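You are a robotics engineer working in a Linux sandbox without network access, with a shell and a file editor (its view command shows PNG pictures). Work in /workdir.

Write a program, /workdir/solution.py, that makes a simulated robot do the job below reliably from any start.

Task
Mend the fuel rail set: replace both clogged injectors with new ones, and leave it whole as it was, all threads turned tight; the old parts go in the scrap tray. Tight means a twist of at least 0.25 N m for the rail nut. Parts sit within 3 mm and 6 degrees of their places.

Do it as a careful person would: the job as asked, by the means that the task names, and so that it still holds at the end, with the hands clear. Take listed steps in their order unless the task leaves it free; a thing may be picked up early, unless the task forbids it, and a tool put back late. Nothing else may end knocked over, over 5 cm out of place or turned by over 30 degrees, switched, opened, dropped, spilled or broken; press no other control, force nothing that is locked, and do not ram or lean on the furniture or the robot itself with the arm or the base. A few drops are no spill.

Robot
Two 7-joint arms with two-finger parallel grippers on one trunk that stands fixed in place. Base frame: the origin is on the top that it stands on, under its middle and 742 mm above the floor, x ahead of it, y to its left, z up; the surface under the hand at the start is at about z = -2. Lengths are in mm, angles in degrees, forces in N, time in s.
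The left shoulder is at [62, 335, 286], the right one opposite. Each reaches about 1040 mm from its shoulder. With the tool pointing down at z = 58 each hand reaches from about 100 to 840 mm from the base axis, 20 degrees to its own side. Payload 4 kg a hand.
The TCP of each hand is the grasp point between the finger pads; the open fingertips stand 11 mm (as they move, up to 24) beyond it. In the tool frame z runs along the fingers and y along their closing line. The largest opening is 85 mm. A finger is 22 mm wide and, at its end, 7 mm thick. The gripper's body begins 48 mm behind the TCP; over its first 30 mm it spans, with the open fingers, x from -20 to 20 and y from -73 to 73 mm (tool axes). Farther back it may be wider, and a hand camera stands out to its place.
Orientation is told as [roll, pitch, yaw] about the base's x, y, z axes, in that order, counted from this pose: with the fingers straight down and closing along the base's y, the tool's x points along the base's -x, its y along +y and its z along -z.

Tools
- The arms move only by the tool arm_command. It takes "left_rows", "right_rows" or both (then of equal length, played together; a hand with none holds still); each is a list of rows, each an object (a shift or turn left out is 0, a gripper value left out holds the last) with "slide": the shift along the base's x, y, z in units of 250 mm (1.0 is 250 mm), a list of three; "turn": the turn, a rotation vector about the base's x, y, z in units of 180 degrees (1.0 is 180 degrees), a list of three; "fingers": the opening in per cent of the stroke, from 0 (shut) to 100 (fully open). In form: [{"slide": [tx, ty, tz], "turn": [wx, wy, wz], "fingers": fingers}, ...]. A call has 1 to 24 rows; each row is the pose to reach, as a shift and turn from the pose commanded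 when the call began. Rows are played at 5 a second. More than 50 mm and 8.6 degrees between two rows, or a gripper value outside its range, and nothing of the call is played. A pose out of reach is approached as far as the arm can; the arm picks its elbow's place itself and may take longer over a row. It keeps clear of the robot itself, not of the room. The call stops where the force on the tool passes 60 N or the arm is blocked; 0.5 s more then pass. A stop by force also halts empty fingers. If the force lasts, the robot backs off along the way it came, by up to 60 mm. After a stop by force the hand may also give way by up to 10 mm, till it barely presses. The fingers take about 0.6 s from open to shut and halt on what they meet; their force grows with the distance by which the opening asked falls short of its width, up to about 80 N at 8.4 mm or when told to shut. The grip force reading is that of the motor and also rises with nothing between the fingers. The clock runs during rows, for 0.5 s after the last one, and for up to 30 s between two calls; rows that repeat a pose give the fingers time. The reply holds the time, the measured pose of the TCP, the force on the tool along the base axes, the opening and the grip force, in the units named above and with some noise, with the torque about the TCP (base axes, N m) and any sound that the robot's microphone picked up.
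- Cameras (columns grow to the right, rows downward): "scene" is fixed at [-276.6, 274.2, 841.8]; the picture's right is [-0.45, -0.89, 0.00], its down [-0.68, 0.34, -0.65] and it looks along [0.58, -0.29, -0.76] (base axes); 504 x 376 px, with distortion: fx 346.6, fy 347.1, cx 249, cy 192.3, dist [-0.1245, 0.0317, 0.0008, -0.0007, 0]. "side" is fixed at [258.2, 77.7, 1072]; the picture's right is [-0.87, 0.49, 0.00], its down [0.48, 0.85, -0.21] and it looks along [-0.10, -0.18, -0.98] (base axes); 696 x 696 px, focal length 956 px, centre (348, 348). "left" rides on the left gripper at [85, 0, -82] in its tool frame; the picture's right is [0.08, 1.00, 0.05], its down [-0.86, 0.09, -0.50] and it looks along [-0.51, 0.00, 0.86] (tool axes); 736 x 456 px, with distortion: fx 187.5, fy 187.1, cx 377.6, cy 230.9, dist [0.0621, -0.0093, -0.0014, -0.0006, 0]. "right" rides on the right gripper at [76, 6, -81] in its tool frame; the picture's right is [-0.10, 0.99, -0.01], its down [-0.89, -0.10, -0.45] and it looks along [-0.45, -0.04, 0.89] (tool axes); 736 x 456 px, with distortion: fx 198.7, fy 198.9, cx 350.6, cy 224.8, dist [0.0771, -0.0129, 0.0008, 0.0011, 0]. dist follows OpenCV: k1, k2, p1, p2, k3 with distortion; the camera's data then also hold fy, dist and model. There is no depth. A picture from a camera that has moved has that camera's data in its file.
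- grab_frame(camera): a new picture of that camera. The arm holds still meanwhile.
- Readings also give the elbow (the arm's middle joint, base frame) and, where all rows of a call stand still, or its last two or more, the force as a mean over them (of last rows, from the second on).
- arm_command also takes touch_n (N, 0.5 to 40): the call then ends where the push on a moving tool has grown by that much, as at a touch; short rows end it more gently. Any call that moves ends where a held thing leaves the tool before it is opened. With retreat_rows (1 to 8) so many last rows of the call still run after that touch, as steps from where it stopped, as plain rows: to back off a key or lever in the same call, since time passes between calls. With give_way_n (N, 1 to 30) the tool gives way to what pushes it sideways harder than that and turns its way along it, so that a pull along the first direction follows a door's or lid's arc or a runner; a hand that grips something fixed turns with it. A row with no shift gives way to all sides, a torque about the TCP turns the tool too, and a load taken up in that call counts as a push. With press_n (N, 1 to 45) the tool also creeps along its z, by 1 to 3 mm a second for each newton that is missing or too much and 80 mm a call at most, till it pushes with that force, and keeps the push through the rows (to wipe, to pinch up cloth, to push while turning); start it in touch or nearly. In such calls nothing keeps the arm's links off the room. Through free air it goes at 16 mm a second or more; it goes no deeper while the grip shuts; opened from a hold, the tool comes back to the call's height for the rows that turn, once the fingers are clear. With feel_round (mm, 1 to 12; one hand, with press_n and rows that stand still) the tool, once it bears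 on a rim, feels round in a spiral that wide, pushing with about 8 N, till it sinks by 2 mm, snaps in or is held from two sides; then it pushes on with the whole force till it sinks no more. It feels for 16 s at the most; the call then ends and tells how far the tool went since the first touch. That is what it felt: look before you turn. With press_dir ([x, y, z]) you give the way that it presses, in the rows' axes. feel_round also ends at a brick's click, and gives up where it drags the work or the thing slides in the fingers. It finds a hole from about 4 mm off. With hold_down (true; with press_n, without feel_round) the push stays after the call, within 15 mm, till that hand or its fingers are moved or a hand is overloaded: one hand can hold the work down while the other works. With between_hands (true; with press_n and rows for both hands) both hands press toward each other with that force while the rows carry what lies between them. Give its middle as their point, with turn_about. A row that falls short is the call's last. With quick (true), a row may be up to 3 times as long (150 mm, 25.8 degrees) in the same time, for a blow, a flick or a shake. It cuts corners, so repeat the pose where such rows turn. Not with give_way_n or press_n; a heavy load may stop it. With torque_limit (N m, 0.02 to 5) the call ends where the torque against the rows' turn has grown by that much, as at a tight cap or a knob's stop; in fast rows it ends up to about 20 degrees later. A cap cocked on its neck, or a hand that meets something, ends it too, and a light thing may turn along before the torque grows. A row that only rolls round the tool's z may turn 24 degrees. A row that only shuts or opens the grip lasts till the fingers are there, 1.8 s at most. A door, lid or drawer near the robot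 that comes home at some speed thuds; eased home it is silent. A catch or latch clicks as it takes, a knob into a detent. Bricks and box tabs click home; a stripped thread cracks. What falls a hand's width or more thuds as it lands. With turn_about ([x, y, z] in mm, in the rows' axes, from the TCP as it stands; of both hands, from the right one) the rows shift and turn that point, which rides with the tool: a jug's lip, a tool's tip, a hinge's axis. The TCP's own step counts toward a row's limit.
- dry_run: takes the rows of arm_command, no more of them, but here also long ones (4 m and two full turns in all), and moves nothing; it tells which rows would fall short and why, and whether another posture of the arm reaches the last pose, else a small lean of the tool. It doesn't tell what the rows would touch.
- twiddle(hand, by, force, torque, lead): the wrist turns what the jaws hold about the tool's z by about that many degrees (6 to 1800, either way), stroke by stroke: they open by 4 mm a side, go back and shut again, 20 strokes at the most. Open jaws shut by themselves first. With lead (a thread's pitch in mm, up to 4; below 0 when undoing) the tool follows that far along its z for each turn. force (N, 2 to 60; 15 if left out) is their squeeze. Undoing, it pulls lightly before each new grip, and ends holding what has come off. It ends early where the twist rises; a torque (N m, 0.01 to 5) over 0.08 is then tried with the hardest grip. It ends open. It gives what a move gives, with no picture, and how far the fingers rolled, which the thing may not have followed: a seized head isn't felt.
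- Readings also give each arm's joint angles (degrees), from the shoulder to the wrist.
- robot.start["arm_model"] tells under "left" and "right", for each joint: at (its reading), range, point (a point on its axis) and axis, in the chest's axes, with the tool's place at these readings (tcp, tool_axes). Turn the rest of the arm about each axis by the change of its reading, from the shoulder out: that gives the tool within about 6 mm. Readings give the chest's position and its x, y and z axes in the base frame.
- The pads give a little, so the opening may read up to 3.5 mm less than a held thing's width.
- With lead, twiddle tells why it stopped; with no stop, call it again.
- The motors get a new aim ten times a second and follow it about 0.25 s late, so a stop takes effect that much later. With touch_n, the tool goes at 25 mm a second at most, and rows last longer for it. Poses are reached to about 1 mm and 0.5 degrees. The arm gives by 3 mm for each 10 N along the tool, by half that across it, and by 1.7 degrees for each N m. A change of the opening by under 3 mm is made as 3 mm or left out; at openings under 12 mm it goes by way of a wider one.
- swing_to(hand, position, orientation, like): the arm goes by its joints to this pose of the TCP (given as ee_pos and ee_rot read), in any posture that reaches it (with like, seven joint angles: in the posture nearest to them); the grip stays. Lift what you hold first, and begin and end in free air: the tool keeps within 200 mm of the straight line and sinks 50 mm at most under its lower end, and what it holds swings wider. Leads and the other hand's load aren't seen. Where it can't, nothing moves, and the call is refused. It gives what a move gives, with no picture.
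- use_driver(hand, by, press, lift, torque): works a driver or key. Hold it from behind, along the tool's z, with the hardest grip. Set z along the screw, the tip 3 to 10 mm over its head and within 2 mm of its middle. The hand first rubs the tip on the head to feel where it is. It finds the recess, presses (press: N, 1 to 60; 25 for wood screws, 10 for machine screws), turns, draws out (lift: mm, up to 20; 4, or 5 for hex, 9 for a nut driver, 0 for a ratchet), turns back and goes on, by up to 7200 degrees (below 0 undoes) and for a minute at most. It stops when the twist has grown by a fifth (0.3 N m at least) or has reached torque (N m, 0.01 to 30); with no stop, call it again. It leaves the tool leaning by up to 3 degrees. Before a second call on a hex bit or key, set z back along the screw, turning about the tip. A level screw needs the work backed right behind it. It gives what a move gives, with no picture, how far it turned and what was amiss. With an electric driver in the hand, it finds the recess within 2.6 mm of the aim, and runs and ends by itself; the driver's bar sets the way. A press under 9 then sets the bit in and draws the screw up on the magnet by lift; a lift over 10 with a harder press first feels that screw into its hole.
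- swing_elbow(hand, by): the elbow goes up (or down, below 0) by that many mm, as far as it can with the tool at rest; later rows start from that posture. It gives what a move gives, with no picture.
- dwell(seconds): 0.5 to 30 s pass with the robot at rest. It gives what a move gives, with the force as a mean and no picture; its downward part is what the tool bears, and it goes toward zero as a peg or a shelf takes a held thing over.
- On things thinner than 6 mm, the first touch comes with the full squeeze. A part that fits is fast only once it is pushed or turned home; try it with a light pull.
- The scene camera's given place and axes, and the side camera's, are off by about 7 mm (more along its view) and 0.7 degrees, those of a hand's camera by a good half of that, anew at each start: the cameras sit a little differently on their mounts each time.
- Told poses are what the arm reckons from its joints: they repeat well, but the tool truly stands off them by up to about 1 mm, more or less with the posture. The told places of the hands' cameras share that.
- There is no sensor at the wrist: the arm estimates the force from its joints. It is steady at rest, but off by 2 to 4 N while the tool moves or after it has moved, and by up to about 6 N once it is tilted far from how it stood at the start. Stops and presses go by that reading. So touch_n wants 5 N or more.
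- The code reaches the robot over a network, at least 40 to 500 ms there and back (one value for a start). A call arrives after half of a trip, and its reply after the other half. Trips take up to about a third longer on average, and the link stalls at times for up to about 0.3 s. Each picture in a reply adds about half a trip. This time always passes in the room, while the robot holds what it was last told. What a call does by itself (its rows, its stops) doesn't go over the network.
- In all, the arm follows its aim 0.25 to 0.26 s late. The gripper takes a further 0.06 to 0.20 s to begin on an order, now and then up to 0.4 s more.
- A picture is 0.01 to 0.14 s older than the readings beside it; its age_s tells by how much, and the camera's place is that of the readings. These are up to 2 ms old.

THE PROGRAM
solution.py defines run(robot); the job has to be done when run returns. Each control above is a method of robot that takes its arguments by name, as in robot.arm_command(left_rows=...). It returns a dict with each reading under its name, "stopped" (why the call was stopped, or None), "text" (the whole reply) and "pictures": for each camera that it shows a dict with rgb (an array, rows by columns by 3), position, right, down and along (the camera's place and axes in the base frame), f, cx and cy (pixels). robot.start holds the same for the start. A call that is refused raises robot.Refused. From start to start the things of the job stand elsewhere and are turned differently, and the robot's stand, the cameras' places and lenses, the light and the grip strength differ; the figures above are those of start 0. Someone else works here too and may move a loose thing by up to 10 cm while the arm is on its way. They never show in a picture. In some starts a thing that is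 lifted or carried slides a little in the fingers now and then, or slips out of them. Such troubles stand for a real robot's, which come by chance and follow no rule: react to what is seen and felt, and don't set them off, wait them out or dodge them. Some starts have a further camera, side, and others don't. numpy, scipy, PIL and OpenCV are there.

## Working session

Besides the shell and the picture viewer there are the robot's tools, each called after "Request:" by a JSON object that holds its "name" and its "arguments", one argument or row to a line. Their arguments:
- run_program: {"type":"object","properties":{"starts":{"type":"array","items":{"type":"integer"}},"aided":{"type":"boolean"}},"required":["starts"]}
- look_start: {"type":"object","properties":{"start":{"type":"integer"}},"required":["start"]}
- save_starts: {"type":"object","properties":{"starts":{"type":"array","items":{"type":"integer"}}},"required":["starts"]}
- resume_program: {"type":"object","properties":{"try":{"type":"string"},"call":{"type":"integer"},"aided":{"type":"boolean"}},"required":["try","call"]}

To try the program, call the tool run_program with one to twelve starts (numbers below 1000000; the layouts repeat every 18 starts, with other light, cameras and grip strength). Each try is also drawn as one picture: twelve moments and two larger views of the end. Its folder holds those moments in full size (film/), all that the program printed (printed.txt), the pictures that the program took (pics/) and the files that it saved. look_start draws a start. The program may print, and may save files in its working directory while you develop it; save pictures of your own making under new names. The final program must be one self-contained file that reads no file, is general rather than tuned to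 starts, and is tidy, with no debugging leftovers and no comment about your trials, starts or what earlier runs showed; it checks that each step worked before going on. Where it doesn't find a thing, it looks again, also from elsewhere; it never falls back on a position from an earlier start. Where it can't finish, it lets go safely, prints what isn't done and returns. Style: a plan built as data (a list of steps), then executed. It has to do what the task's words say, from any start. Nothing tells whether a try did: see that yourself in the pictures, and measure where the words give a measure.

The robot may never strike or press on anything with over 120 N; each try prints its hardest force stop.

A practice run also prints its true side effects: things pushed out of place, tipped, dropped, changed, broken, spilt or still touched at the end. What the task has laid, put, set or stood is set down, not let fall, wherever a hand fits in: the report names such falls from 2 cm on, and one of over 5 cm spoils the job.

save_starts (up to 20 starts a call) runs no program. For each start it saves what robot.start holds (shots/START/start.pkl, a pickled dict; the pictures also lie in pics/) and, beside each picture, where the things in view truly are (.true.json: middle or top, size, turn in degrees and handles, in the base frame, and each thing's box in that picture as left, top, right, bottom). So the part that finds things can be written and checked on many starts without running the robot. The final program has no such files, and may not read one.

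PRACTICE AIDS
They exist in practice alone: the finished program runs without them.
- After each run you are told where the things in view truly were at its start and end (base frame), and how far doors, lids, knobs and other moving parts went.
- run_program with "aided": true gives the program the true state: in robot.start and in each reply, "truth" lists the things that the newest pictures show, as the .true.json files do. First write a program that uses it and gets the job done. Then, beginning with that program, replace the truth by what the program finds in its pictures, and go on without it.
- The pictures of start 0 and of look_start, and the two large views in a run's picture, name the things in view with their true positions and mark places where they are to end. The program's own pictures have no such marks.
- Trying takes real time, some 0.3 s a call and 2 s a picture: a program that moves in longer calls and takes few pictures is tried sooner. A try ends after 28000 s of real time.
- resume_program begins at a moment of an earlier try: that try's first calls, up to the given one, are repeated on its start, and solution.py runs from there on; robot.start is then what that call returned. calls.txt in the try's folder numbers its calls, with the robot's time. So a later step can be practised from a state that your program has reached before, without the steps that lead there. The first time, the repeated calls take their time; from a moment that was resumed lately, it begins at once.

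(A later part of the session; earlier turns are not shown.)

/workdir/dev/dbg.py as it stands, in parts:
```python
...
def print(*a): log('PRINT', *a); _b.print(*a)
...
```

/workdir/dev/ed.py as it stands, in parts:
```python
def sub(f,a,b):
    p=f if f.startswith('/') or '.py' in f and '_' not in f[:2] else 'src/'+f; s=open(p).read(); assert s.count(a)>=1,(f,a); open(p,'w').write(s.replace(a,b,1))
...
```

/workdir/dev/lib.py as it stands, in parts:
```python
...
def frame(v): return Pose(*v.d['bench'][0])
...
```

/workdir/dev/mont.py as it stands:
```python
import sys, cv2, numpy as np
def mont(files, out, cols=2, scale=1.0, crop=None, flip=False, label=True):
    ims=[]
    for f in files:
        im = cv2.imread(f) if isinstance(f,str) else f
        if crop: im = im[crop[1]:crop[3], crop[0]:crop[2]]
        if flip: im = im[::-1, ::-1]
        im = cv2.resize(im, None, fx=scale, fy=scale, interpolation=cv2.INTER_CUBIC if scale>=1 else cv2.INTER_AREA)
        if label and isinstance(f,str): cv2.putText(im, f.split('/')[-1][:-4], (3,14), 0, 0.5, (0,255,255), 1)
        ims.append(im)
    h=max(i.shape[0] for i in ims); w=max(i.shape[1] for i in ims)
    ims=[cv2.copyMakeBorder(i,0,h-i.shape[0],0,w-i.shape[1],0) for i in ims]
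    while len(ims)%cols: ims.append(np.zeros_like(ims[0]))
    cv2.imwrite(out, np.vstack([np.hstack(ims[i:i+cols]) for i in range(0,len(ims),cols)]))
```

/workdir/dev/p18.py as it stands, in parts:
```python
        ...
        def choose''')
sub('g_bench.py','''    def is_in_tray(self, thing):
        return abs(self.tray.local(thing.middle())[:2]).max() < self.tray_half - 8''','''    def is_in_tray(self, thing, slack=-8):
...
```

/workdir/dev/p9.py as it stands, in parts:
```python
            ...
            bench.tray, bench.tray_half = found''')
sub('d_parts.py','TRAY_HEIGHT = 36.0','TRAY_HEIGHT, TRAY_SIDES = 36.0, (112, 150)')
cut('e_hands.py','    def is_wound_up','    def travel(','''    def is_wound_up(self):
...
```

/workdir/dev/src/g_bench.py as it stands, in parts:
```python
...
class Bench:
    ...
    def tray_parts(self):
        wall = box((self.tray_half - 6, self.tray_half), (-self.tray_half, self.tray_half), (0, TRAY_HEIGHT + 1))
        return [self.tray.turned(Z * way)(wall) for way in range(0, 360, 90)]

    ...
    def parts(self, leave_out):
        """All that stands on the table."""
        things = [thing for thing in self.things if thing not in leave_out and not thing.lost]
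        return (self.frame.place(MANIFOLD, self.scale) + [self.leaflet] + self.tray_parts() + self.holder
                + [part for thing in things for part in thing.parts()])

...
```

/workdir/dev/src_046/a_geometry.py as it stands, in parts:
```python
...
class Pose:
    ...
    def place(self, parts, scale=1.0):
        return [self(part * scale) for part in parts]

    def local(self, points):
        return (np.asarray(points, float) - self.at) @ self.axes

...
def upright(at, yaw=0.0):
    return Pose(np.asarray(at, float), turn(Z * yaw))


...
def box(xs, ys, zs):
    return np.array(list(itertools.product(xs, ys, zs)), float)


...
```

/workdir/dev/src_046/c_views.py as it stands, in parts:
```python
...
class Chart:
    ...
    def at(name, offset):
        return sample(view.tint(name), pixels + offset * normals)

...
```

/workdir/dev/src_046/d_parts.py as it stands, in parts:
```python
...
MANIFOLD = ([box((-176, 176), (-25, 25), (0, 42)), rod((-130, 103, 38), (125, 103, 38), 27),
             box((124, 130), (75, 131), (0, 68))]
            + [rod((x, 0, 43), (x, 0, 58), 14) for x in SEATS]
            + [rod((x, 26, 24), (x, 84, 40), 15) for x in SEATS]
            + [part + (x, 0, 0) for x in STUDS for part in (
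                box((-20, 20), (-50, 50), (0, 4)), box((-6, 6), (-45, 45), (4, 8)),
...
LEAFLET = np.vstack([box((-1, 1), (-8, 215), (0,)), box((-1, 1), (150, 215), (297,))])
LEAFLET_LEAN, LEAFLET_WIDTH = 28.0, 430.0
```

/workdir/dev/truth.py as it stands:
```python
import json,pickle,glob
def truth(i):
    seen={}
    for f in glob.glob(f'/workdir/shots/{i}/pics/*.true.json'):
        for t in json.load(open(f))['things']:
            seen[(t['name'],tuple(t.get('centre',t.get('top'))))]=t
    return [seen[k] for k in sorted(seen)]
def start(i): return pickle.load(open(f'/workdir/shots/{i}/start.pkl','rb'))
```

```bash
cd /workdir/dev; cat lib.py; cat mock.py | head -150; cat mall.sh final.sh mk.sh
```

```text
import glob as _g
for _f in sorted(_g.glob('/workdir/dev/src/[a-y]*.py')): exec(compile(open(_f).read(),_f,'exec'))
np.set_printoptions(precision=2,suppress=True,linewidth=200)
from mont import mont
def vzoom(view, at, size=80, px=400, up=(0,0,1), parts=(), covers=(), hulls=(), pts=(), gain=1.0, img=None):
    at=np.asarray(at,float); eye=view.camera.at; v=at-eye; D=norm(v); v=v/D
    r=unit(np.cross(v,up)); d=np.cross(v,r); g=(np.arange(px)-px/2+.5)/px*size
    uv=view.project(at+g[None,:,None]*r+g[:,None,None]*d).astype(np.float32)
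    src=np.clip(view.rgb[...,::-1]*gain,0,255).astype(np.uint8) if img is None else img
    im=cv2.remap(src,uv[...,0],uv[...,1],cv2.INTER_CUBIC)
    def pp(P):
        c=(np.asarray(P,float)-eye)@np.array([r,d,v]).T; return c[:,:2]/np.maximum(c[:,2:],1)*D/size*px+px/2-.5
    if len(parts):
        w,n=outline(view,parts,covers)
        for p in pp(w@np.vstack(parts)): cv2.circle(im,tuple((p*16).astype(int)),12,(0,0,255),-1,cv2.LINE_AA,4)
    for h in hulls: cv2.polylines(im,[cv2.convexHull((pp(h)*16).astype(np.int32))],True,(0,255,255),1,cv2.LINE_AA,4)
    if len(pts):
        for p in pp(pts): cv2.circle(im,tuple((p*16).astype(int)),24,(255,0,255),-1,cv2.LINE_AA,4)
    return im
def fixed(p): return View(p,camera_of(p))
import pickle
def loadview(f, corr=None):
    d=pickle.load(open(f,'rb')); p=dict(d['pic']); p['rgb']=cv2.imdecode(p['rgb'],1)
    v=View(p,camera_of(p)@(corr or Pose(*d['corr']))); v.mount=Pose(*d['mount']); v.tool=camera_of(p)@v.mount.inverse(); v=v.without([v.tool(x) for x in gripper_parts(d['gap'])])
    v.d=d; v.pic=p; v.tag=d['tag']; v.hand=d['hand']; v.gap=d['gap']; v.file=f
    return v
def views(run): return [loadview(f) for f in sorted(_g.glob(f'/workdir/runs/{run}/v*.pkl'))]
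def rtruth(run): return pickle.load(open(f'/workdir/runs/{run}/truth.pkl','rb'))
def vortho(v,z=0,x=(-150,750),y=(-800,800),mm=3,img=None):
    P=np.stack(np.broadcast_arrays(np.arange(x[1],x[0],-mm)[:,None],np.arange(y[1],y[0],-mm)[None],z),-1).astype(float); uv=v.project(P).astype(np.float32)
    src=np.clip(v.rgb[...,::-1]*v.clear[...,None],0,255).astype(np.uint8) if img is None else img
    return cv2.remap(src,uv[...,0],uv[...,1],cv2.INTER_LINEAR)
def bgr(v): return np.clip(v.rgb[...,::-1],0,255).astype(np.uint8)
SURV=['015_start2']+['016_start%d'%i for i in (0,3,7,9,13,16)]

def armparts(v):
    out=[]
    for n in ('left','right'):
        h=Hand.__new__(Hand); h.name=n; h.side=1 if n=='left' else -1; h.shoulder=SHOULDER*(1,h.side,1); h.readings=v.d['readings']; h.held=None
        out+=h.parts() if n!=v.hand else h.arm_parts()
    return out
def survey(r,tags=('start','rest','inner','front')): return [v.without(armparts(v)+STAND_PARTS) for v in views(r) if v.tag in tags]
def tfix(r):
    T=rtruth(r); N=sorted([np.array(t['centre']) for t in T if t['name']=='rail nut'],key=lambda p:-p[1]); s=norm((N[1]-N[0])[:2])/316
    rail=[t for t in T if t['name']=='fuel rail'][0]
    return upright([*((N[0]+N[1])/2)[:2],rail['centre'][2]-123*s],heading(N[1]-N[0])),s
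def seatedparts(F,s): return [p for x in SEATS for p in (F@upright(np.array([x,0,SEAT_HEIGHT])*s)).place(INJECTOR_BODY,s)]
def flat(v,P,a,b,ra,rb,s,k=8,step=5,gain=1.3):
    A=np.arange(ra[0]*k,ra[1]*k)/k; B=np.arange(rb[1]*k,rb[0]*k,-1)/k
    uv=v.project(P(s*(A[None,:,None]*np.array(a)+B[:,None,None]*np.array(b)))).astype(np.float32)
    im=cv2.remap(np.clip(v.rgb[...,::-1]*gain,0,255).astype(np.uint8),uv[...,0],uv[...,1],cv2.INTER_CUBIC); g=im.copy()
    for i,x in enumerate(A):
        if x%step==0: cv2.line(g,(i,0),(i,len(B)),(0,255,255),1)
    for i,x in enumerate(B):
        if x%step==0: cv2.line(g,(0,i),(len(A),i),(0,255,255),1)
    im=cv2.addWeighted(im,.85,g,.15,0)
    for i,x in enumerate(A):
        if x%(2*step)==0: cv2.putText(im,str(int(x)),(i+1,10),0,.35,(0,0,255))
    for i,x in enumerate(B):
        if x%(2*step)==0: cv2.putText(im,str(int(x)),(1,i-1),0,.35,(0,0,255))
    return im
def V(run,n): return loadview(f'/workdir/runs/{run}/v{n:03d}.pkl')
def meta(run): return [(int(f[-7:-4]),pickle.load(open(f,'rb'))) for f in sorted(_g.glob(f'/workdir/runs/{run}/v*.pkl'))]
def runs(p): return [f.split('/')[-1] for f in sorted(_g.glob(f'/workdir/runs/{p}_start*'))]
def sel(p,who='',tag=''): return [V(r,n) for r in runs(p) for n,d in meta(r) if who in d['who'] and tag in (d['tag'] or '')]
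def held(v): return v.tool@Pose(*v.d['held'][v.hand][1])
def scale(v): return v.d['bench'][1]
def frame(v): return Pose(*v.d['bench'][0])
def label(im,v,t=''): cv2.putText(im,v.file.split('/')[-2].replace('_start',' s')+' '+v.file[-7:-4]+' '+t,(3,13),0,.45,(0,255,255)); return im
def near(v,p,kind=''): return min((t for t in v.d['truth'] if 'centre' in t and kind in t['name']),key=lambda t:norm(p-t['centre']),default=None)
def show(ims,cols): mont(ims,'/workdir/v/a.jpg',cols); print('shown',len(ims))
def bench_of(r):
    import os
    f='/tmp/bench_%s.pkl'%r
    if not os.path.exists(f): pickle.dump(Bench([v.without(armparts(v)+STAND_PARTS) for v in (V(r,n) for n in range(1,9))]),open(f,'wb'))
    return pickle.load(open(f,'rb'))
def sync(b,d):
    b.frame=Pose(*d['bench'][0]); b.scale=d['bench'][1]
    for t,(_,p),l in zip(b.things,d['bench'][2],d.get('lost') or [0]*9): t.pose=Pose(*p); t.scale=b.scale; t.lost=l
def pairs(r,kind='nut'):
    M=meta(r); skip=False
    for (n,d),(m,e) in zip(M,M[1:]):
        if skip: skip=False; continue
        if kind in (d['tag'] or '') and 'look_at' in d['who'].split('<') and 'look_at' in e['who'].split('<') and e['truth']:
            skip=True; vs=[V(r,n),V(r,m)]; table=frame(vs[0]).at[2]
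            class T: pass
            sg=[]
            for v in vs: t=T(); t.camera=v.tool; sg.append((t,v.tool.backed(-100).at))
            place=crossing(sg); far=norm(place-vs[0].tool.at)>200
            if angle_between(vs[0].tool.axes[:,2],vs[1].tool.axes[:,2])<5:
                t=vs[0].tool; place=t.at+t.axes[:,2]*(table+10-t.at[2])/t.axes[2,2]; far=norm(place-t.at)>200
            yield n,[v.without(armparts(v)) for v in vs],place,far,e
def worker_at(r,n):
    from truth import start
    class Rb:
        class Refused(Exception): pass
        def dry_run(s,**k): return dict(text='every row is in reach')
    b=bench_of(r); v=V(r,n); sync(b,v.d); rb=Rb(); rb.start=start(0); w=Worker(rb); w.bench=b; w.hands[0].readings.update(v.d['readings'])
    for h in w.hands:
        h.aim=h.pose
        if h.name==v.hand: h.mount=v.mount
    return w
"""kinematic dry run of the plan: planner + python errors only"""
import glob,sys,time,pickle
for _f in sorted(glob.glob('/workdir/dev/src/[a-y]*.py')): exec(compile(open(_f).read(),_f,'exec'))
from truth import truth,start
np.set_printoptions(precision=1,suppress=True,linewidth=200)
G=dict(v=False)
def caller(n=2): return sys._getframe(n)
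def local(name):
    f=sys._getframe(1)
    while f and name not in f.f_locals: f=f.f_back
    return f and f.f_locals[name]
class R:
    class Refused(Exception): pass
    def __init__(s,i):
        s.start=start(i%18); s.r={k:v for k,v in s.start.items() if k!='pictures'}; s.t=0; s.notes=[]
        s.p={n:Pose(np.array(s.r[n+'_ee_pos']),Rotation.from_euler('xyz',s.r[n+'_ee_rot'],degrees=True).as_matrix()@DOWN) for n in ('left','right')}
    def put(s,n,p):
        sd=1 if n=='left' else -1; s.p[n]=p
        s.r.update({n+'_ee_pos':p.at,n+'_ee_rot':Rotation.from_matrix(p.axes@DOWN).as_euler('xyz',degrees=True),n+'_joint angles':joints_for(sd,p),n+'_elbow':elbow_for(sd,p),'stopped':None,'text':'heard: snap'}); return dict(s.r)
    def arm_command(s,**k):
        for n in ('left','right'):
            if n+'_rows' in k:
                rows=k[n+'_rows']; assert 1<=len(rows)<=24,len(rows); s.t+=len(rows)/5+.8; p0=last=s.p[n]
                for r in rows:
                    p=p0.moved(np.multiply(r.get('slide',ORIGIN),250)).turned(np.multiply(r.get('turn',ORIGIN),180)); a,b=last.way_to(p); last=p
                    assert norm(a)<=50 and (norm(b)<=8.6 or norm(b)<=24 and norm(np.cross(b,p.axes[:,2]))<.5),(a,b)
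                    if 'fingers' in r: s.r[n+'_finger_gap']=r['fingers']*.85 or local('width') or getattr(local('grasp'),'width',23); s.t+=.6
                return s.put(n,p)
    def dry_run(s,**k): return dict(text='every row is in reach')
    def swing_to(s,hand,position,orientation,like):
        s.t+=10; s.notes.append('SWING(%s)'%local('title')); return s.put(hand,Pose(np.array(position),Rotation.from_euler('xyz',orientation,degrees=True).as_matrix()@DOWN))
    def swing_elbow(s,**k): s.notes.append('ELBOW'); return dict(s.r)

class FV:
    def __init__(s,h): s.camera=h.pose@h.mount; s.clear=1
    def without(s,p): return s
    def seen_from(s,p): return s
Hand.look=lambda s,p=None:FV(s); Hand.calibrate=lambda *a:0; Hand.take_picture=lambda s:0
def feel(s,v,*a,**k):
    c=caller().f_code.co_name; L=caller().f_locals
    d={'park':18,'lower_home':L.get('above'),'take_off_nut':0,'unscrew':0}.get(c)
    s.shift(v if d is None else unit(v)*d,3); return d is not None
Hand.feel=feel; Hand.push=property(lambda s:G.get('push',0)); Hand.is_held_down=lambda s:caller().f_code.co_name not in('take_off_nut','unscrew')
_shift=Hand.shift
def shift(s,v,*a,**k):
    c=caller().f_code.co_name
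    if c=='press': G['push']=30*(v[2]<0); s.snapped=True; return False
    return _shift(s,v,*a,**k)
Hand.shift=shift
_roll=Hand.roll
def roll(s,*a,**k): _roll(s,*a,**k); return 'torque_limit' in k and caller().f_code.co_name=='turn_down' and local('_')>1900
Hand.roll=roll
def find(s,*a):
    if isinstance(s,Nut) and s.mounted: return upright(s.pose.at),1.
    return s.pose,1.
for c in (Nut,Rail,Injector): c.find=find; c.fit=lambda s,v,p:(p,1.)
Thing.fit_in_hand=lambda s,v,g:g; align=lambda v,sh,sp,*a:(sh(np.zeros(len(sp))),(np.zeros(len(sp)),np.ones(3)))[1]; Injector.overlap=lambda *a:float(caller().f_code.co_name in('look_at_seat','<lambda>'))
find_tray=lambda v,t:(G['b'].tray,G['b'].tray_half)
def binit(s,views):
    G['b']=s; i=G['i']; rng=np.random.default_rng(i); T=truth(i%18); g=lambda n:[t for t in T if t['name']==n]
    r=g('fuel rail')[0]
    if i>=100:
        old=upright([*r['centre'][:2],0],r['yaw'])
        new=old.nudged((*rng.uniform(-4,4,2),rng.uniform(-7,7),0,0,rng.uniform(-1,1))) if i<1000 else upright([rng.uniform(200,310),rng.uniform(-115,115),rng.uniform(-7,7)],rng.uniform(-104,-76))
        M=new@old.inverse(); G['r'].notes.append('[%d %d %d]'%(*new.at[:2],heading(new.axes[:,0])))
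        for t in T:
            if 'centre' in t: t['centre']=M(t['centre']); t['yaw']+=heading(M.axes[:,0])
    s.scale=sc=r['size'][0]/339; s.frame=upright([*r['centre'][:2],r['centre'][2]-123*sc],r['yaw']); z=s.table
    s.rail=Rail(s.spot(0,RAIL_HEIGHT),sc); s.nuts=[Nut(s.spot(x,NUT_HEIGHT),sc) for x in STUDS]; s.studs=[n.pose.at for n in s.nuts]; s.seated=[Injector(s.spot(x,SEAT_HEIGHT),sc) for x in SEATS]
    l=min(g('leaflet'),key=lambda t:t['centre'][0]); s.leaflet=(upright([*l['centre'][:2],z],l['yaw'])@upright(-l['size'][1]/2*Y))(LEAFLET*(l['size'][0]/2+35,1,1))
    s.clogged_seats=sorted(int(np.argmin([norm(x.middle()-t['centre']) for x in s.seated])) for t in g('clogged injector'))
    if len(s.clogged_seats)<2 or i>=18: s.clogged_seats=sorted(rng.choice(4,2,False))
    t=g('scrap tray')[0]; s.tray=upright([*t['centre'][:2],z],t['yaw']); s.tray_half=t['size'][0]/2; s.holder=s.spot(-rng.uniform(250,290),0).place(HOLDER,sc)
    def lying(c):
        A=turn(Z*rng.uniform(0,360))@turn(Y*90)@turn(Z*rng.choice((10,170))); return Pose(np.array([*c[:2],z+9.9*sc])-A[:,2]*32*sc,A)
    s.spares=[]; s.things=[s.rail,*s.nuts,*s.seated]
    for t in [t for t in g('port injector') if t['centre'][2]<55]:
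        S=Solid(s.parts([])+STAND_PARTS)
        while True:
            c=t['centre'] if i<18 else s.frame((rng.uniform(-375,86),rng.uniform(-176,164),0))
            P=max([lying(c) for _ in range(12 if i<18 else 1)],key=lambda P:min(3,S.clearance(np.vstack(P.place(INJECTOR,sc)))))
            if i<18 or S.clearance(np.vstack(P.place(INJECTOR,sc)))>2: break
        if i<18 and t['tilt']<20: P=upright([*t['centre'][:2],z],t['yaw'])
        G['r'].notes.append('sp%s/%d'%(s.frame.local(P(32*Z))[:2].round(),wrap(heading(P.axes[:,2])-heading(s.frame.axes[:,0])))) if i>=1000 else 0; s.spares.append(Injector(P,sc,False)); s.things.append(s.spares[-1])
    s.chart=Chart((60,700),(-620,620),z,5); s.bare=(abs(s.frame.local(s.chart.points)[...,:2])<(550,380)).all(2)
    if glob.glob('/tmp/bare_%d.pkl'%(i%18)): 
        B=pickle.load(open('/tmp/bare_%d.pkl'%(i%18),'rb'))
        if i>=100:
            c=((M.inverse()(s.chart.points)-s.chart.points[0,0])/5); B=map_coordinates(B.astype(float),[c[...,0],c[...,1]],order=0,cval=1)>.5
        s.bare&=B
Bench.__init__=binit
_ch=cheapest
def cheapest(options,room_of,*a):
    b=_ch(options,room_of,*a); c=[o[0] for o in options if o[1] is b][0]; f=caller(); f=f.f_back if f.f_code.co_name=='choose' else f
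    if isinstance(b,Pose): G['r'].notes.append('A%d'%[o[1] for o in options].index(b)); return b
    G['log'].append('%s %s c%.1f r%.0f %s'%(f.f_code.co_name,b[0].name[0] if isinstance(b[0],Hand) else '',c,room_of(b),b[-1].hold if isinstance(b[-1],Grasp) else ''))
    if G['v']: print('     ',G['log'][-1],(b[1][0] if isinstance(b[0],Hand) else b[0]).at,round(angle_between((b[1][0] if isinstance(b[0],Hand) else b[0]).axes[:,2],-Z)))
    if isinstance(b[-1],Grasp) and b[-1].hold!='top' and f.f_locals.get('keep'): G['r'].notes.append('%s:%s r%.0f'%(b[0].name[0],b[-1].hold,room_of(b)))
    if f.f_code.co_name=='choose_tray_place' and f.f_back.f_code.co_name=='scrap_injector': G['r'].notes.append('T%s%d'%(b[0].name[0],round(angle_between(b[1][0].axes[:,2],-Z))))
    return b
exec(open('/workdir/dev/mock_extra.py').read())
if __name__=='__main__':
    G['v']=len(sys.argv)==2
    for i in map(int,sys.argv[1:]):
        r=R(i); G.update(i=i,log=[],r=r); t=time.time(); print(i,end=' ',flush=True); run(r); print('      sim %.0f cpu %.0f'%(r.t,time.time()-t),*r.notes,flush=True)
a=${1:-0}; n=${2:-18}; export OMP_NUM_THREADS=1 OPENBLAS_NUM_THREADS=1
(python3 mock.py $(seq $a $((a+n/2-1))) > /tmp/m1 2>&1 &  python3 mock.py $(seq $((a+n/2)) $((a+n-1))) > /tmp/m2 2>&1; wait); cat /tmp/m1 /tmp/m2 | sed -z "s/A rail nut has taken a twist of 0.40 N m.\n//g" | grep -v "has taken\|^Trouble\|^Not done" | sed -z 's/The fuel rail set is mended.\n */ok /g' | cut -c1-200
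#!/bin/bash
cd /workdir/dev; python3 - <<'P'
import glob,ast,re,collections
s='\n\n\n'.join(open(f).read().strip('\n') for f in sorted(glob.glob('src/[a-z]*.py')))+'\n'
open('/workdir/solution.py','w').write(s)
t=ast.parse(s); words=collections.Counter(re.findall(r'[A-Za-z_]\w*',re.sub(r'""".*?"""|#[^\n]*','',s,flags=re.S)))
names={n.name for n in ast.walk(t) if isinstance(n,(ast.FunctionDef,ast.ClassDef))}|{n.id for n in ast.walk(t) if isinstance(n,ast.Name) and isinstance(n.ctx,ast.Store)}|{n.attr for n in ast.walk(t) if isinstance(n,ast.Attribute) and isinstance(n.ctx,ast.Store)}|{(a.asname or a.name) for n in ast.walk(t) if isinstance(n,(ast.Import,ast.ImportFrom)) for a in n.names}
print('used once:',[n for n in names if words[n]<2])
for f in ast.walk(t):
    if isinstance(f,ast.FunctionDef):
        loads={n.id for n in ast.walk(f) if isinstance(n,ast.Name) and isinstance(n.ctx,ast.Load)}
        un=[a.arg for a in f.args.args if a.arg not in loads and a.arg!='self']+[n.id for n in ast.walk(f) if isinstance(n,ast.Name) and isinstance(n.ctx,ast.Store) and n.id not in loads and n.id!='_']
        if un: print('unused in',f.name,un)
print('lines',s.count('\n'),'longest',max(map(len,s.split('\n'))))
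P
grep -n -i "open(\|pickle\|truth\|debug\|trial\|start [0-9]\|imwrite\|sleep\|print(" ../solution.py; grep -n "#" ../solution.py | cut -c1-150; md5sum ../solution.py
#!/bin/bash
# mk.sh [experiment.py] : builds solution.py with instrumentation
cd /workdir/dev; (for f in src/[a-z]*.py; do cat $f; echo; echo; done; cat dbg.py $@) > ../solution.py; python3 -c "compile(open('/workdir/solution.py').read(),'s','exec')"; date
```

```bash
cd /workdir/dev; cat > t81.py <<'E'
from lib import *
from truth import truth,start
import glob,json
for i in range(18):
    T=truth(i); g=lambda n:[t for t in T if t['name']==n]
    r=g('fuel rail')[0]; sc=r['size'][0]/339; F=upright([*r['centre'][:2],r['centre'][2]-123*sc],r['yaw'])
    print(i,'set',F.at.round(),round(r['yaw']))
    for t in T:
        if 'centre' in t and t['name'] not in ('fuel rail','rail nut','port injector','clogged injector','intake manifold'):
            print('     ',t['name'],np.round(t['centre']),'local',F.local(np.array(t['centre'])).round(),np.round(t.get('size',0)),round(t.get('yaw',0)))
E
python3 t81.py | head -150
```

```text
0 set [235. -24.  -2.] -80
      leaflet [484. 116. 128.] local [-95. 270. 130.] [412. 189. 260.] -84
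      scrap tray [ 292. -315.   16.] local [296.   6.  18.] [136. 136.  36.] -67
1 set [214.  83.  -9.] -84
      leaflet [501. 135. 121.] local [-22. 291. 130.] [413. 189. 261.] -74
      scrap tray [ 255. -200.    8.] local [286.  11.  17.] [130. 130.  35.] -69
2 set [277.  90.  -4.] -103
      leaflet [539. 126. 137.] local [-94. 247. 141.] [447. 205. 282.] -98
      scrap tray [ 219. -198.   13.] local [294.   8.  17.] [137. 137.  34.] -86
3 set [279.  81.  -6.] -81
      leaflet [515. 225. 129.] local [-105.  256.  135.] [424. 195. 268.] -82
      scrap tray [ 326. -189.   14.] local [274.   4.  20.] [121. 121.  38.] -82
4 set [218.  64.  -2.] -80
      leaflet [493.  42. 125.] local [ 69. 267. 127.] [401. 184. 254.] -74
      scrap tray [ 272. -199.   17.] local [268.   8.  19.] [134. 134.  36.] -93
5 set [284.  93.  -4.] -90
      leaflet [568. 124. 124.] local [-31. 284. 128.] [405. 186. 256.] -100
      scrap tray [ 292. -177.   15.] local [270.   8.  19.] [135. 135.  38.] -80
6 set [274.  70.  -8.] -83
      leaflet [545. 180. 129.] local [-76. 282. 137.] [432. 198. 273.] -83
      scrap tray [ 319. -214.   11.] local [287.  10.  19.] [138. 138.  36.] -91
7 set [266.  42.  -6.] -78
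      leaflet [498.  63. 120.] local [ 28. 231. 126.] [398. 182. 251.] -73
      scrap tray [ 311. -264.   12.] local [309. -20.  18.] [127. 127.  35.] -92
8 set [306. -95.  -5.] -90
      leaflet [ 577. -152.  137.] local [ 57. 271. 142.] [453. 208. 286.] -88
      scrap tray [ 294. -371.   11.] local [276. -12.  16.] [137. 137.  34.] -92
9 set [235. 112.  -7.] -95
      leaflet [496.   4. 129.] local [ 85. 269. 136.] [433. 199. 274.] -106
      scrap tray [ 192. -180.   11.] local [295. -17.  18.] [125. 125.  36.] -89
10 set [273. -94.  -1.] -101
      leaflet [577. -71. 142.] local [-81. 294. 143.] [450. 206. 284.] -100
      scrap tray [ 194. -382.   18.] local [298. -23.  19.] [123. 123.  37.] -97
11 set [282. -42.  -9.] -89
      leaflet [573. -48. 114.] local [ 11. 291. 123.] [390. 179. 246.] -87
      scrap tray [154. -76.  10.] local [  32. -129.   19.] [136. 136.  37.] 0
12 set [284.  51.  -6.] -97
      leaflet [580. 135. 133.] local [-119.  284.  139.] [436. 200. 275.] -91
      scrap tray [ 238. -247.   13.] local [301.  -9.  19.] [123. 123.  36.] -84
13 set [272.  64.  -4.] -93
      leaflet [540.  55. 127.] local [ -5. 268. 131.] [412. 189. 260.] -102
      scrap tray [ 236. -234.   16.] local [299. -20.  20.] [138. 138.  38.] -92
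14 set [252. -80.  -6.] -55
      leaflet [401. 161. 127.] local [-112.  260.  133.] [419. 192. 265.] -55
      leaflet [728. 274. 127.] local [-17. 593. 133.] [419. 192. 265.] 119
      scrap tray [ 372. -332.   11.] local [275. -46.  17.] [140. 140.  32.] 108
15 set [297. -50.  -3.] -81
      leaflet [586. -44. 139.] local [ 39. 286. 142.] [450. 206. 284.] -90
      scrap tray [ 340. -352.   14.] local [305.  -5.  17.] [137. 137.  34.] -88
16 set [267.  88.  -4.] -99
      leaflet [557.  -7. 129.] local [ 48. 301. 133.] [420. 193. 266.] -95
      scrap tray [ 214. -214.   15.] local [307.  -5.  19.] [138. 138.  37.] -103
17 set [206. -71.  -5.] -84
      leaflet [505.  84. 130.] local [-123.  314.  135.] [427. 196. 270.] -84
      scrap tray [ 244. -355.   13.] local [286.   8.  18.] [130. 130.  36.] -64
```

```bash
cd /workdir/dev; cp -r src src_047; grep -n "def without" -A22 src/c_views.py; grep -n "class Solid" -A45 src/a_geometry.py; grep -n "def paint" -A12 src/*.py
```

```text
69:    def without(self, parts):
70-        """The same view, with what these parts cover left out."""
71-        covered = np.zeros_like(self.clear)
72-        for part in parts:
73-            points = wireframe([part], 40) if np.ptp(part, axis=0).max() > 150 else part
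74-            paint(covered, self.project(points[unit(self.camera.local(points))[:, 2] > 0.2]))
75-        view = copy.copy(self)
76-        view.clear = self.clear * (cv2.dilate(covered, np.ones((3, 3), np.uint8)) == 0)
77-        return view
78-
79-    def seen_from(self, frame):
80-        """The same view, with its camera given in another frame."""
81-        view = copy.copy(self)
82-        view.camera = frame.inverse() @ self.camera
83-        return view
84-
85-    def tint(self, name):
86-        if name not in self.tints:
87-            self.tints[name] = cv2.GaussianBlur((self.rgb @ np.float32(TINTS[name][0]).T).min(2), (0, 0), 0.6)
88-        return self.tints[name]
89-
90-    def mask(self, name):
91-        if name not in self.masks:
149:class Solid:
150-    """Convex parts, given by their vertices and grown by margins, to which distances can be measured."""
151-
152-    def __init__(self, parts, margins=0.0):
153-        self.parts = list(parts)
154-        margins = np.broadcast_to(margins, len(self.parts))[:, None]
155-        self.faces = [np.unique(ConvexHull(part).equations.round(5), axis=0) - margin * (0, 0, 0, 1)
156-                      for part, margin in zip(self.parts, margins)]
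157-        self.lows = np.array([part.min(0) for part in self.parts]) - margins
158-        self.highs = np.array([part.max(0) for part in self.parts]) + margins
159-
160-    def clearance(self, points, enough=60.0):
161-        """The least distance of the points, negative inside; off edges and corners it errs on the short side."""
162-        points = np.ascontiguousarray(points.T)
163-        apart = np.maximum(self.lows - points.max(1), points.min(1) - self.highs).max(1)
164-        for k in np.argsort(apart):
165-            if apart[k] >= enough:
166-                break
167-            outside = np.maximum(self.lows[k, :, None] - points, points - self.highs[k, :, None]).max(0)
168-            near = outside < enough
169-            beyond = (self.faces[k][:, :3] @ points[:, near] + self.faces[k][:, 3:]).max(0)
170-            enough = np.maximum(beyond, outside[near]).min(initial=enough)
171-        return float(enough)
src/c_views.py:14:def paint(canvas, pixels, value=1):
src/c_views.py-15-    """Fills the convex hull of the pixels."""
src/c_views.py-16-    if len(pixels) > 2:
src/c_views.py-17-        cv2.fillConvexPoly(canvas, cv2.convexHull(np.round(pixels * 8).astype(np.int32)), value, shift=3)
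src/c_views.py-18-    return canvas
src/c_views.py-19-
src/c_views.py-20-
src/c_views.py-21-def camera_of(picture):
src/c_views.py-22-    return Pose(np.array(picture["position"], float),
src/c_views.py-23-                Rotation.from_matrix(np.column_stack([picture[k] for k in ("right", "down", "along")])).as_matrix())
src/c_views.py-24-
src/c_views.py-25-
src/c_views.py-26-class View:
```

```bash
cd /workdir/dev; cat > p20.py <<'E'
from ed import sub
sub('d_parts.py','''LEAFLET_LEAN, LEAFLET_WIDTH = 28.0, 430.0
''','''LEAFLET_LEAN, LEAFLET_WIDTH = 28.0, 430.0

# The space behind the leaflet, in the manifold's frame. It is hidden from the cameras, so the arms keep out of it.
HIDDEN_SPACE = box((-700, 700), (400, 900), (0, 310))
''')
sub('g_bench.py','''        return (self.frame.place(MANIFOLD, self.scale) + [self.leaflet] + self.tray_parts() + self.holder
                + [part for thing in things for part in thing.parts()])''','''        return (self.frame.place(MANIFOLD, self.scale) + [self.leaflet, self.frame(HIDDEN_SPACE)] + self.tray_parts()
                + self.holder + [part for thing in things for part in thing.parts()])''')
E
python3 p20.py; time bash mall.sh 0 18
```

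```text
0 ok sim 1187 cpu 34 Pl427/0 Tl40 S33/0s Pr281/0 Tr40 S50/1s S38/4s r:side r20 A0 r:side r4 A0
1 ok sim 1179 cpu 28 Kr130 Pl204/9 Tl40 Pl322/0 Tl40 l:side r6 A0 S21/0s r:side r4 A0 Kr130
2 ok sim 1159 cpu 28 ELBOW ELBOW ELBOW Pl343/0 Tl40 Pl389/0 Tl40 S34/0s r:side r8 A0 l:side r20 A1
3 ok sim 1165 cpu 28 Pl242/0 Tl40 Pl364/0 Tl40 S16/0s l:side r26 A0 r:side r22 A9 S34/0s
4 ok sim 1207 cpu 28 Kr130 Pl218/0 Tl40 Pl404/0 Tl40 r:side r22 A1 r:side r5 A0 Kr130
5 ok sim 1187 cpu 29 Pl262/0 Tl40 Pr393/0 Tr40 S36/0s r:side r31 A0 l:side r9 A1
6 ok sim 1159 cpu 27 Pl251/0 Tl52 Pl306/0 Tl40 S33/0s r:side r6 A1 r:side r24 A1
7 ok sim 1257 cpu 32 Pl265/0 Tl40 Pr400/0 Tr40 S30/0s r:awkward r8 l:side r18 A0 S39/0s r:side r32 A0
8 ok sim 1165 cpu 29 Pr318/0 Tr40 Pr280/0 Tr40 r:side r3 A0 r:side r55 A0
9 ok sim 1217 cpu 32 ELBOW ELBOW ELBOW Pl218/9 Tl40 Pl304/0 Tl40 S31/0s r:awkward r5 l:side r9 A0 S33/0s r:side r26 A1
10 ok sim 1166 cpu 28 Pr289/0 Tr40 Pr237/0 Tr40 l:side r14 A1 r:side r9 A1
11 ok sim 1171 cpu 28 Pl339/0 Tl40 Pr283/0 Tr52 r:side r30 A1 r:side r6 A1 S21/0s
12 ok sim 1160 cpu 28 Pl335/0 Tl40 Pr351/0 Tr40 r:side r34 A0 S35/0s r:side r25 A1
13 ok sim 1137 cpu 26 Pl315/0 Tl40 Pr356/0 Tr40 S32/0s r:side r11 A0
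14 ok sim 1163 cpu 29 Pr364/0 Tr52 Pr328/0 Tr52 S44/0s S37/0s r:side r1 S22/0s A3 r:side r6 A1 S23/0s S23/0s
15 ok sim 1179 cpu 28 Pr392/0 Tr52 Pr305/0 Tr40 S27/0s r:side r23 A0 r:side r36 A0
16 ok sim 1157 cpu 28 Pl259/0 Tl40 Pr430/0 Tr40 l:side r7 A1 r:side r4 S21/0s A1
17 ok sim 1212 cpu 29 Pl393/0 Tl40 S35/0s Pr222/0 Tr40 l:side r3 A0 r:side r24 A0
real	4m23.496s
user	8m32.572s
sys	0m0.823s
```

```bash
cd /workdir/dev; ./final.sh; cp ../solution.py ../solution_048.py.bak; cp -r src src_048
```

```text
used once: ['__matmul__', 'run', '__call__']
unused in fit_on_edge ['row', 'row']
unused in fits ['reach', 'table']
unused in fits ['table']
lines 2339 longest 120
2155:            print("A clogged injector has fallen into the tray, where no hand fits round it.")
2289:    print(f"A rail nut has taken a twist of {nut.twist:.2f} N m.")
2323:            print(f"Trouble in the step '{title}': {trouble}.")
2334:            print("Not done: " + "; ".join(title for title, *_ in PLAN[number:-1] or [step]) + ".")
2337:        print("Not done: the pads slip on a rail nut before it is surely tight.")
2339:        print("The fuel rail set is mended.")
18:# ---------------------------------------------------------------- geometry
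174:# ---------------------------------------------------------------- the robot's shape
248:# ---------------------------------------------------------------- pictures
250:# A tint is the least of some linear mixes of r, g and b; a pixel has it where it passes a share of its brightness.
525:# ---------------------------------------------------------------- the parts' shapes
527:# The manifold's frame: on the table between the studs, x along the row, y toward the plenum.
538:# The rail, from the middle of its cups' rims.
546:# A nut, from the boss on its underside. Its faces are told by their rims and holes,
547:# and by rings that lie in the hole, on the face, inside the rim and outside it.
554:# Points on a nut's side as seen from its x, and points just beside it.
560:# An injector, from the tip of its nozzle, with the connector toward -y.
569:# The spares holder, from the table under its middle.
574:# The leaflet's stand, from the middle of its front edge; x runs from -1 to 1 over its width.
578:# The space behind the leaflet, in the manifold's frame. It is hidden from the cameras, so the arms keep out of it.
582:# ---------------------------------------------------------------- the hands
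971:# ---------------------------------------------------------------- the loose things
1349:# ---------------------------------------------------------------- the bench
1596:# ---------------------------------------------------------------- looking, taking and putting down
1984:# ---------------------------------------------------------------- the steps
1992:# Where an injector may go in the tray: how far off its middle, how high, and at what cost. The last is on the other.
0f14601953a2635bc9883f85265f32b9  ../solution.py
```

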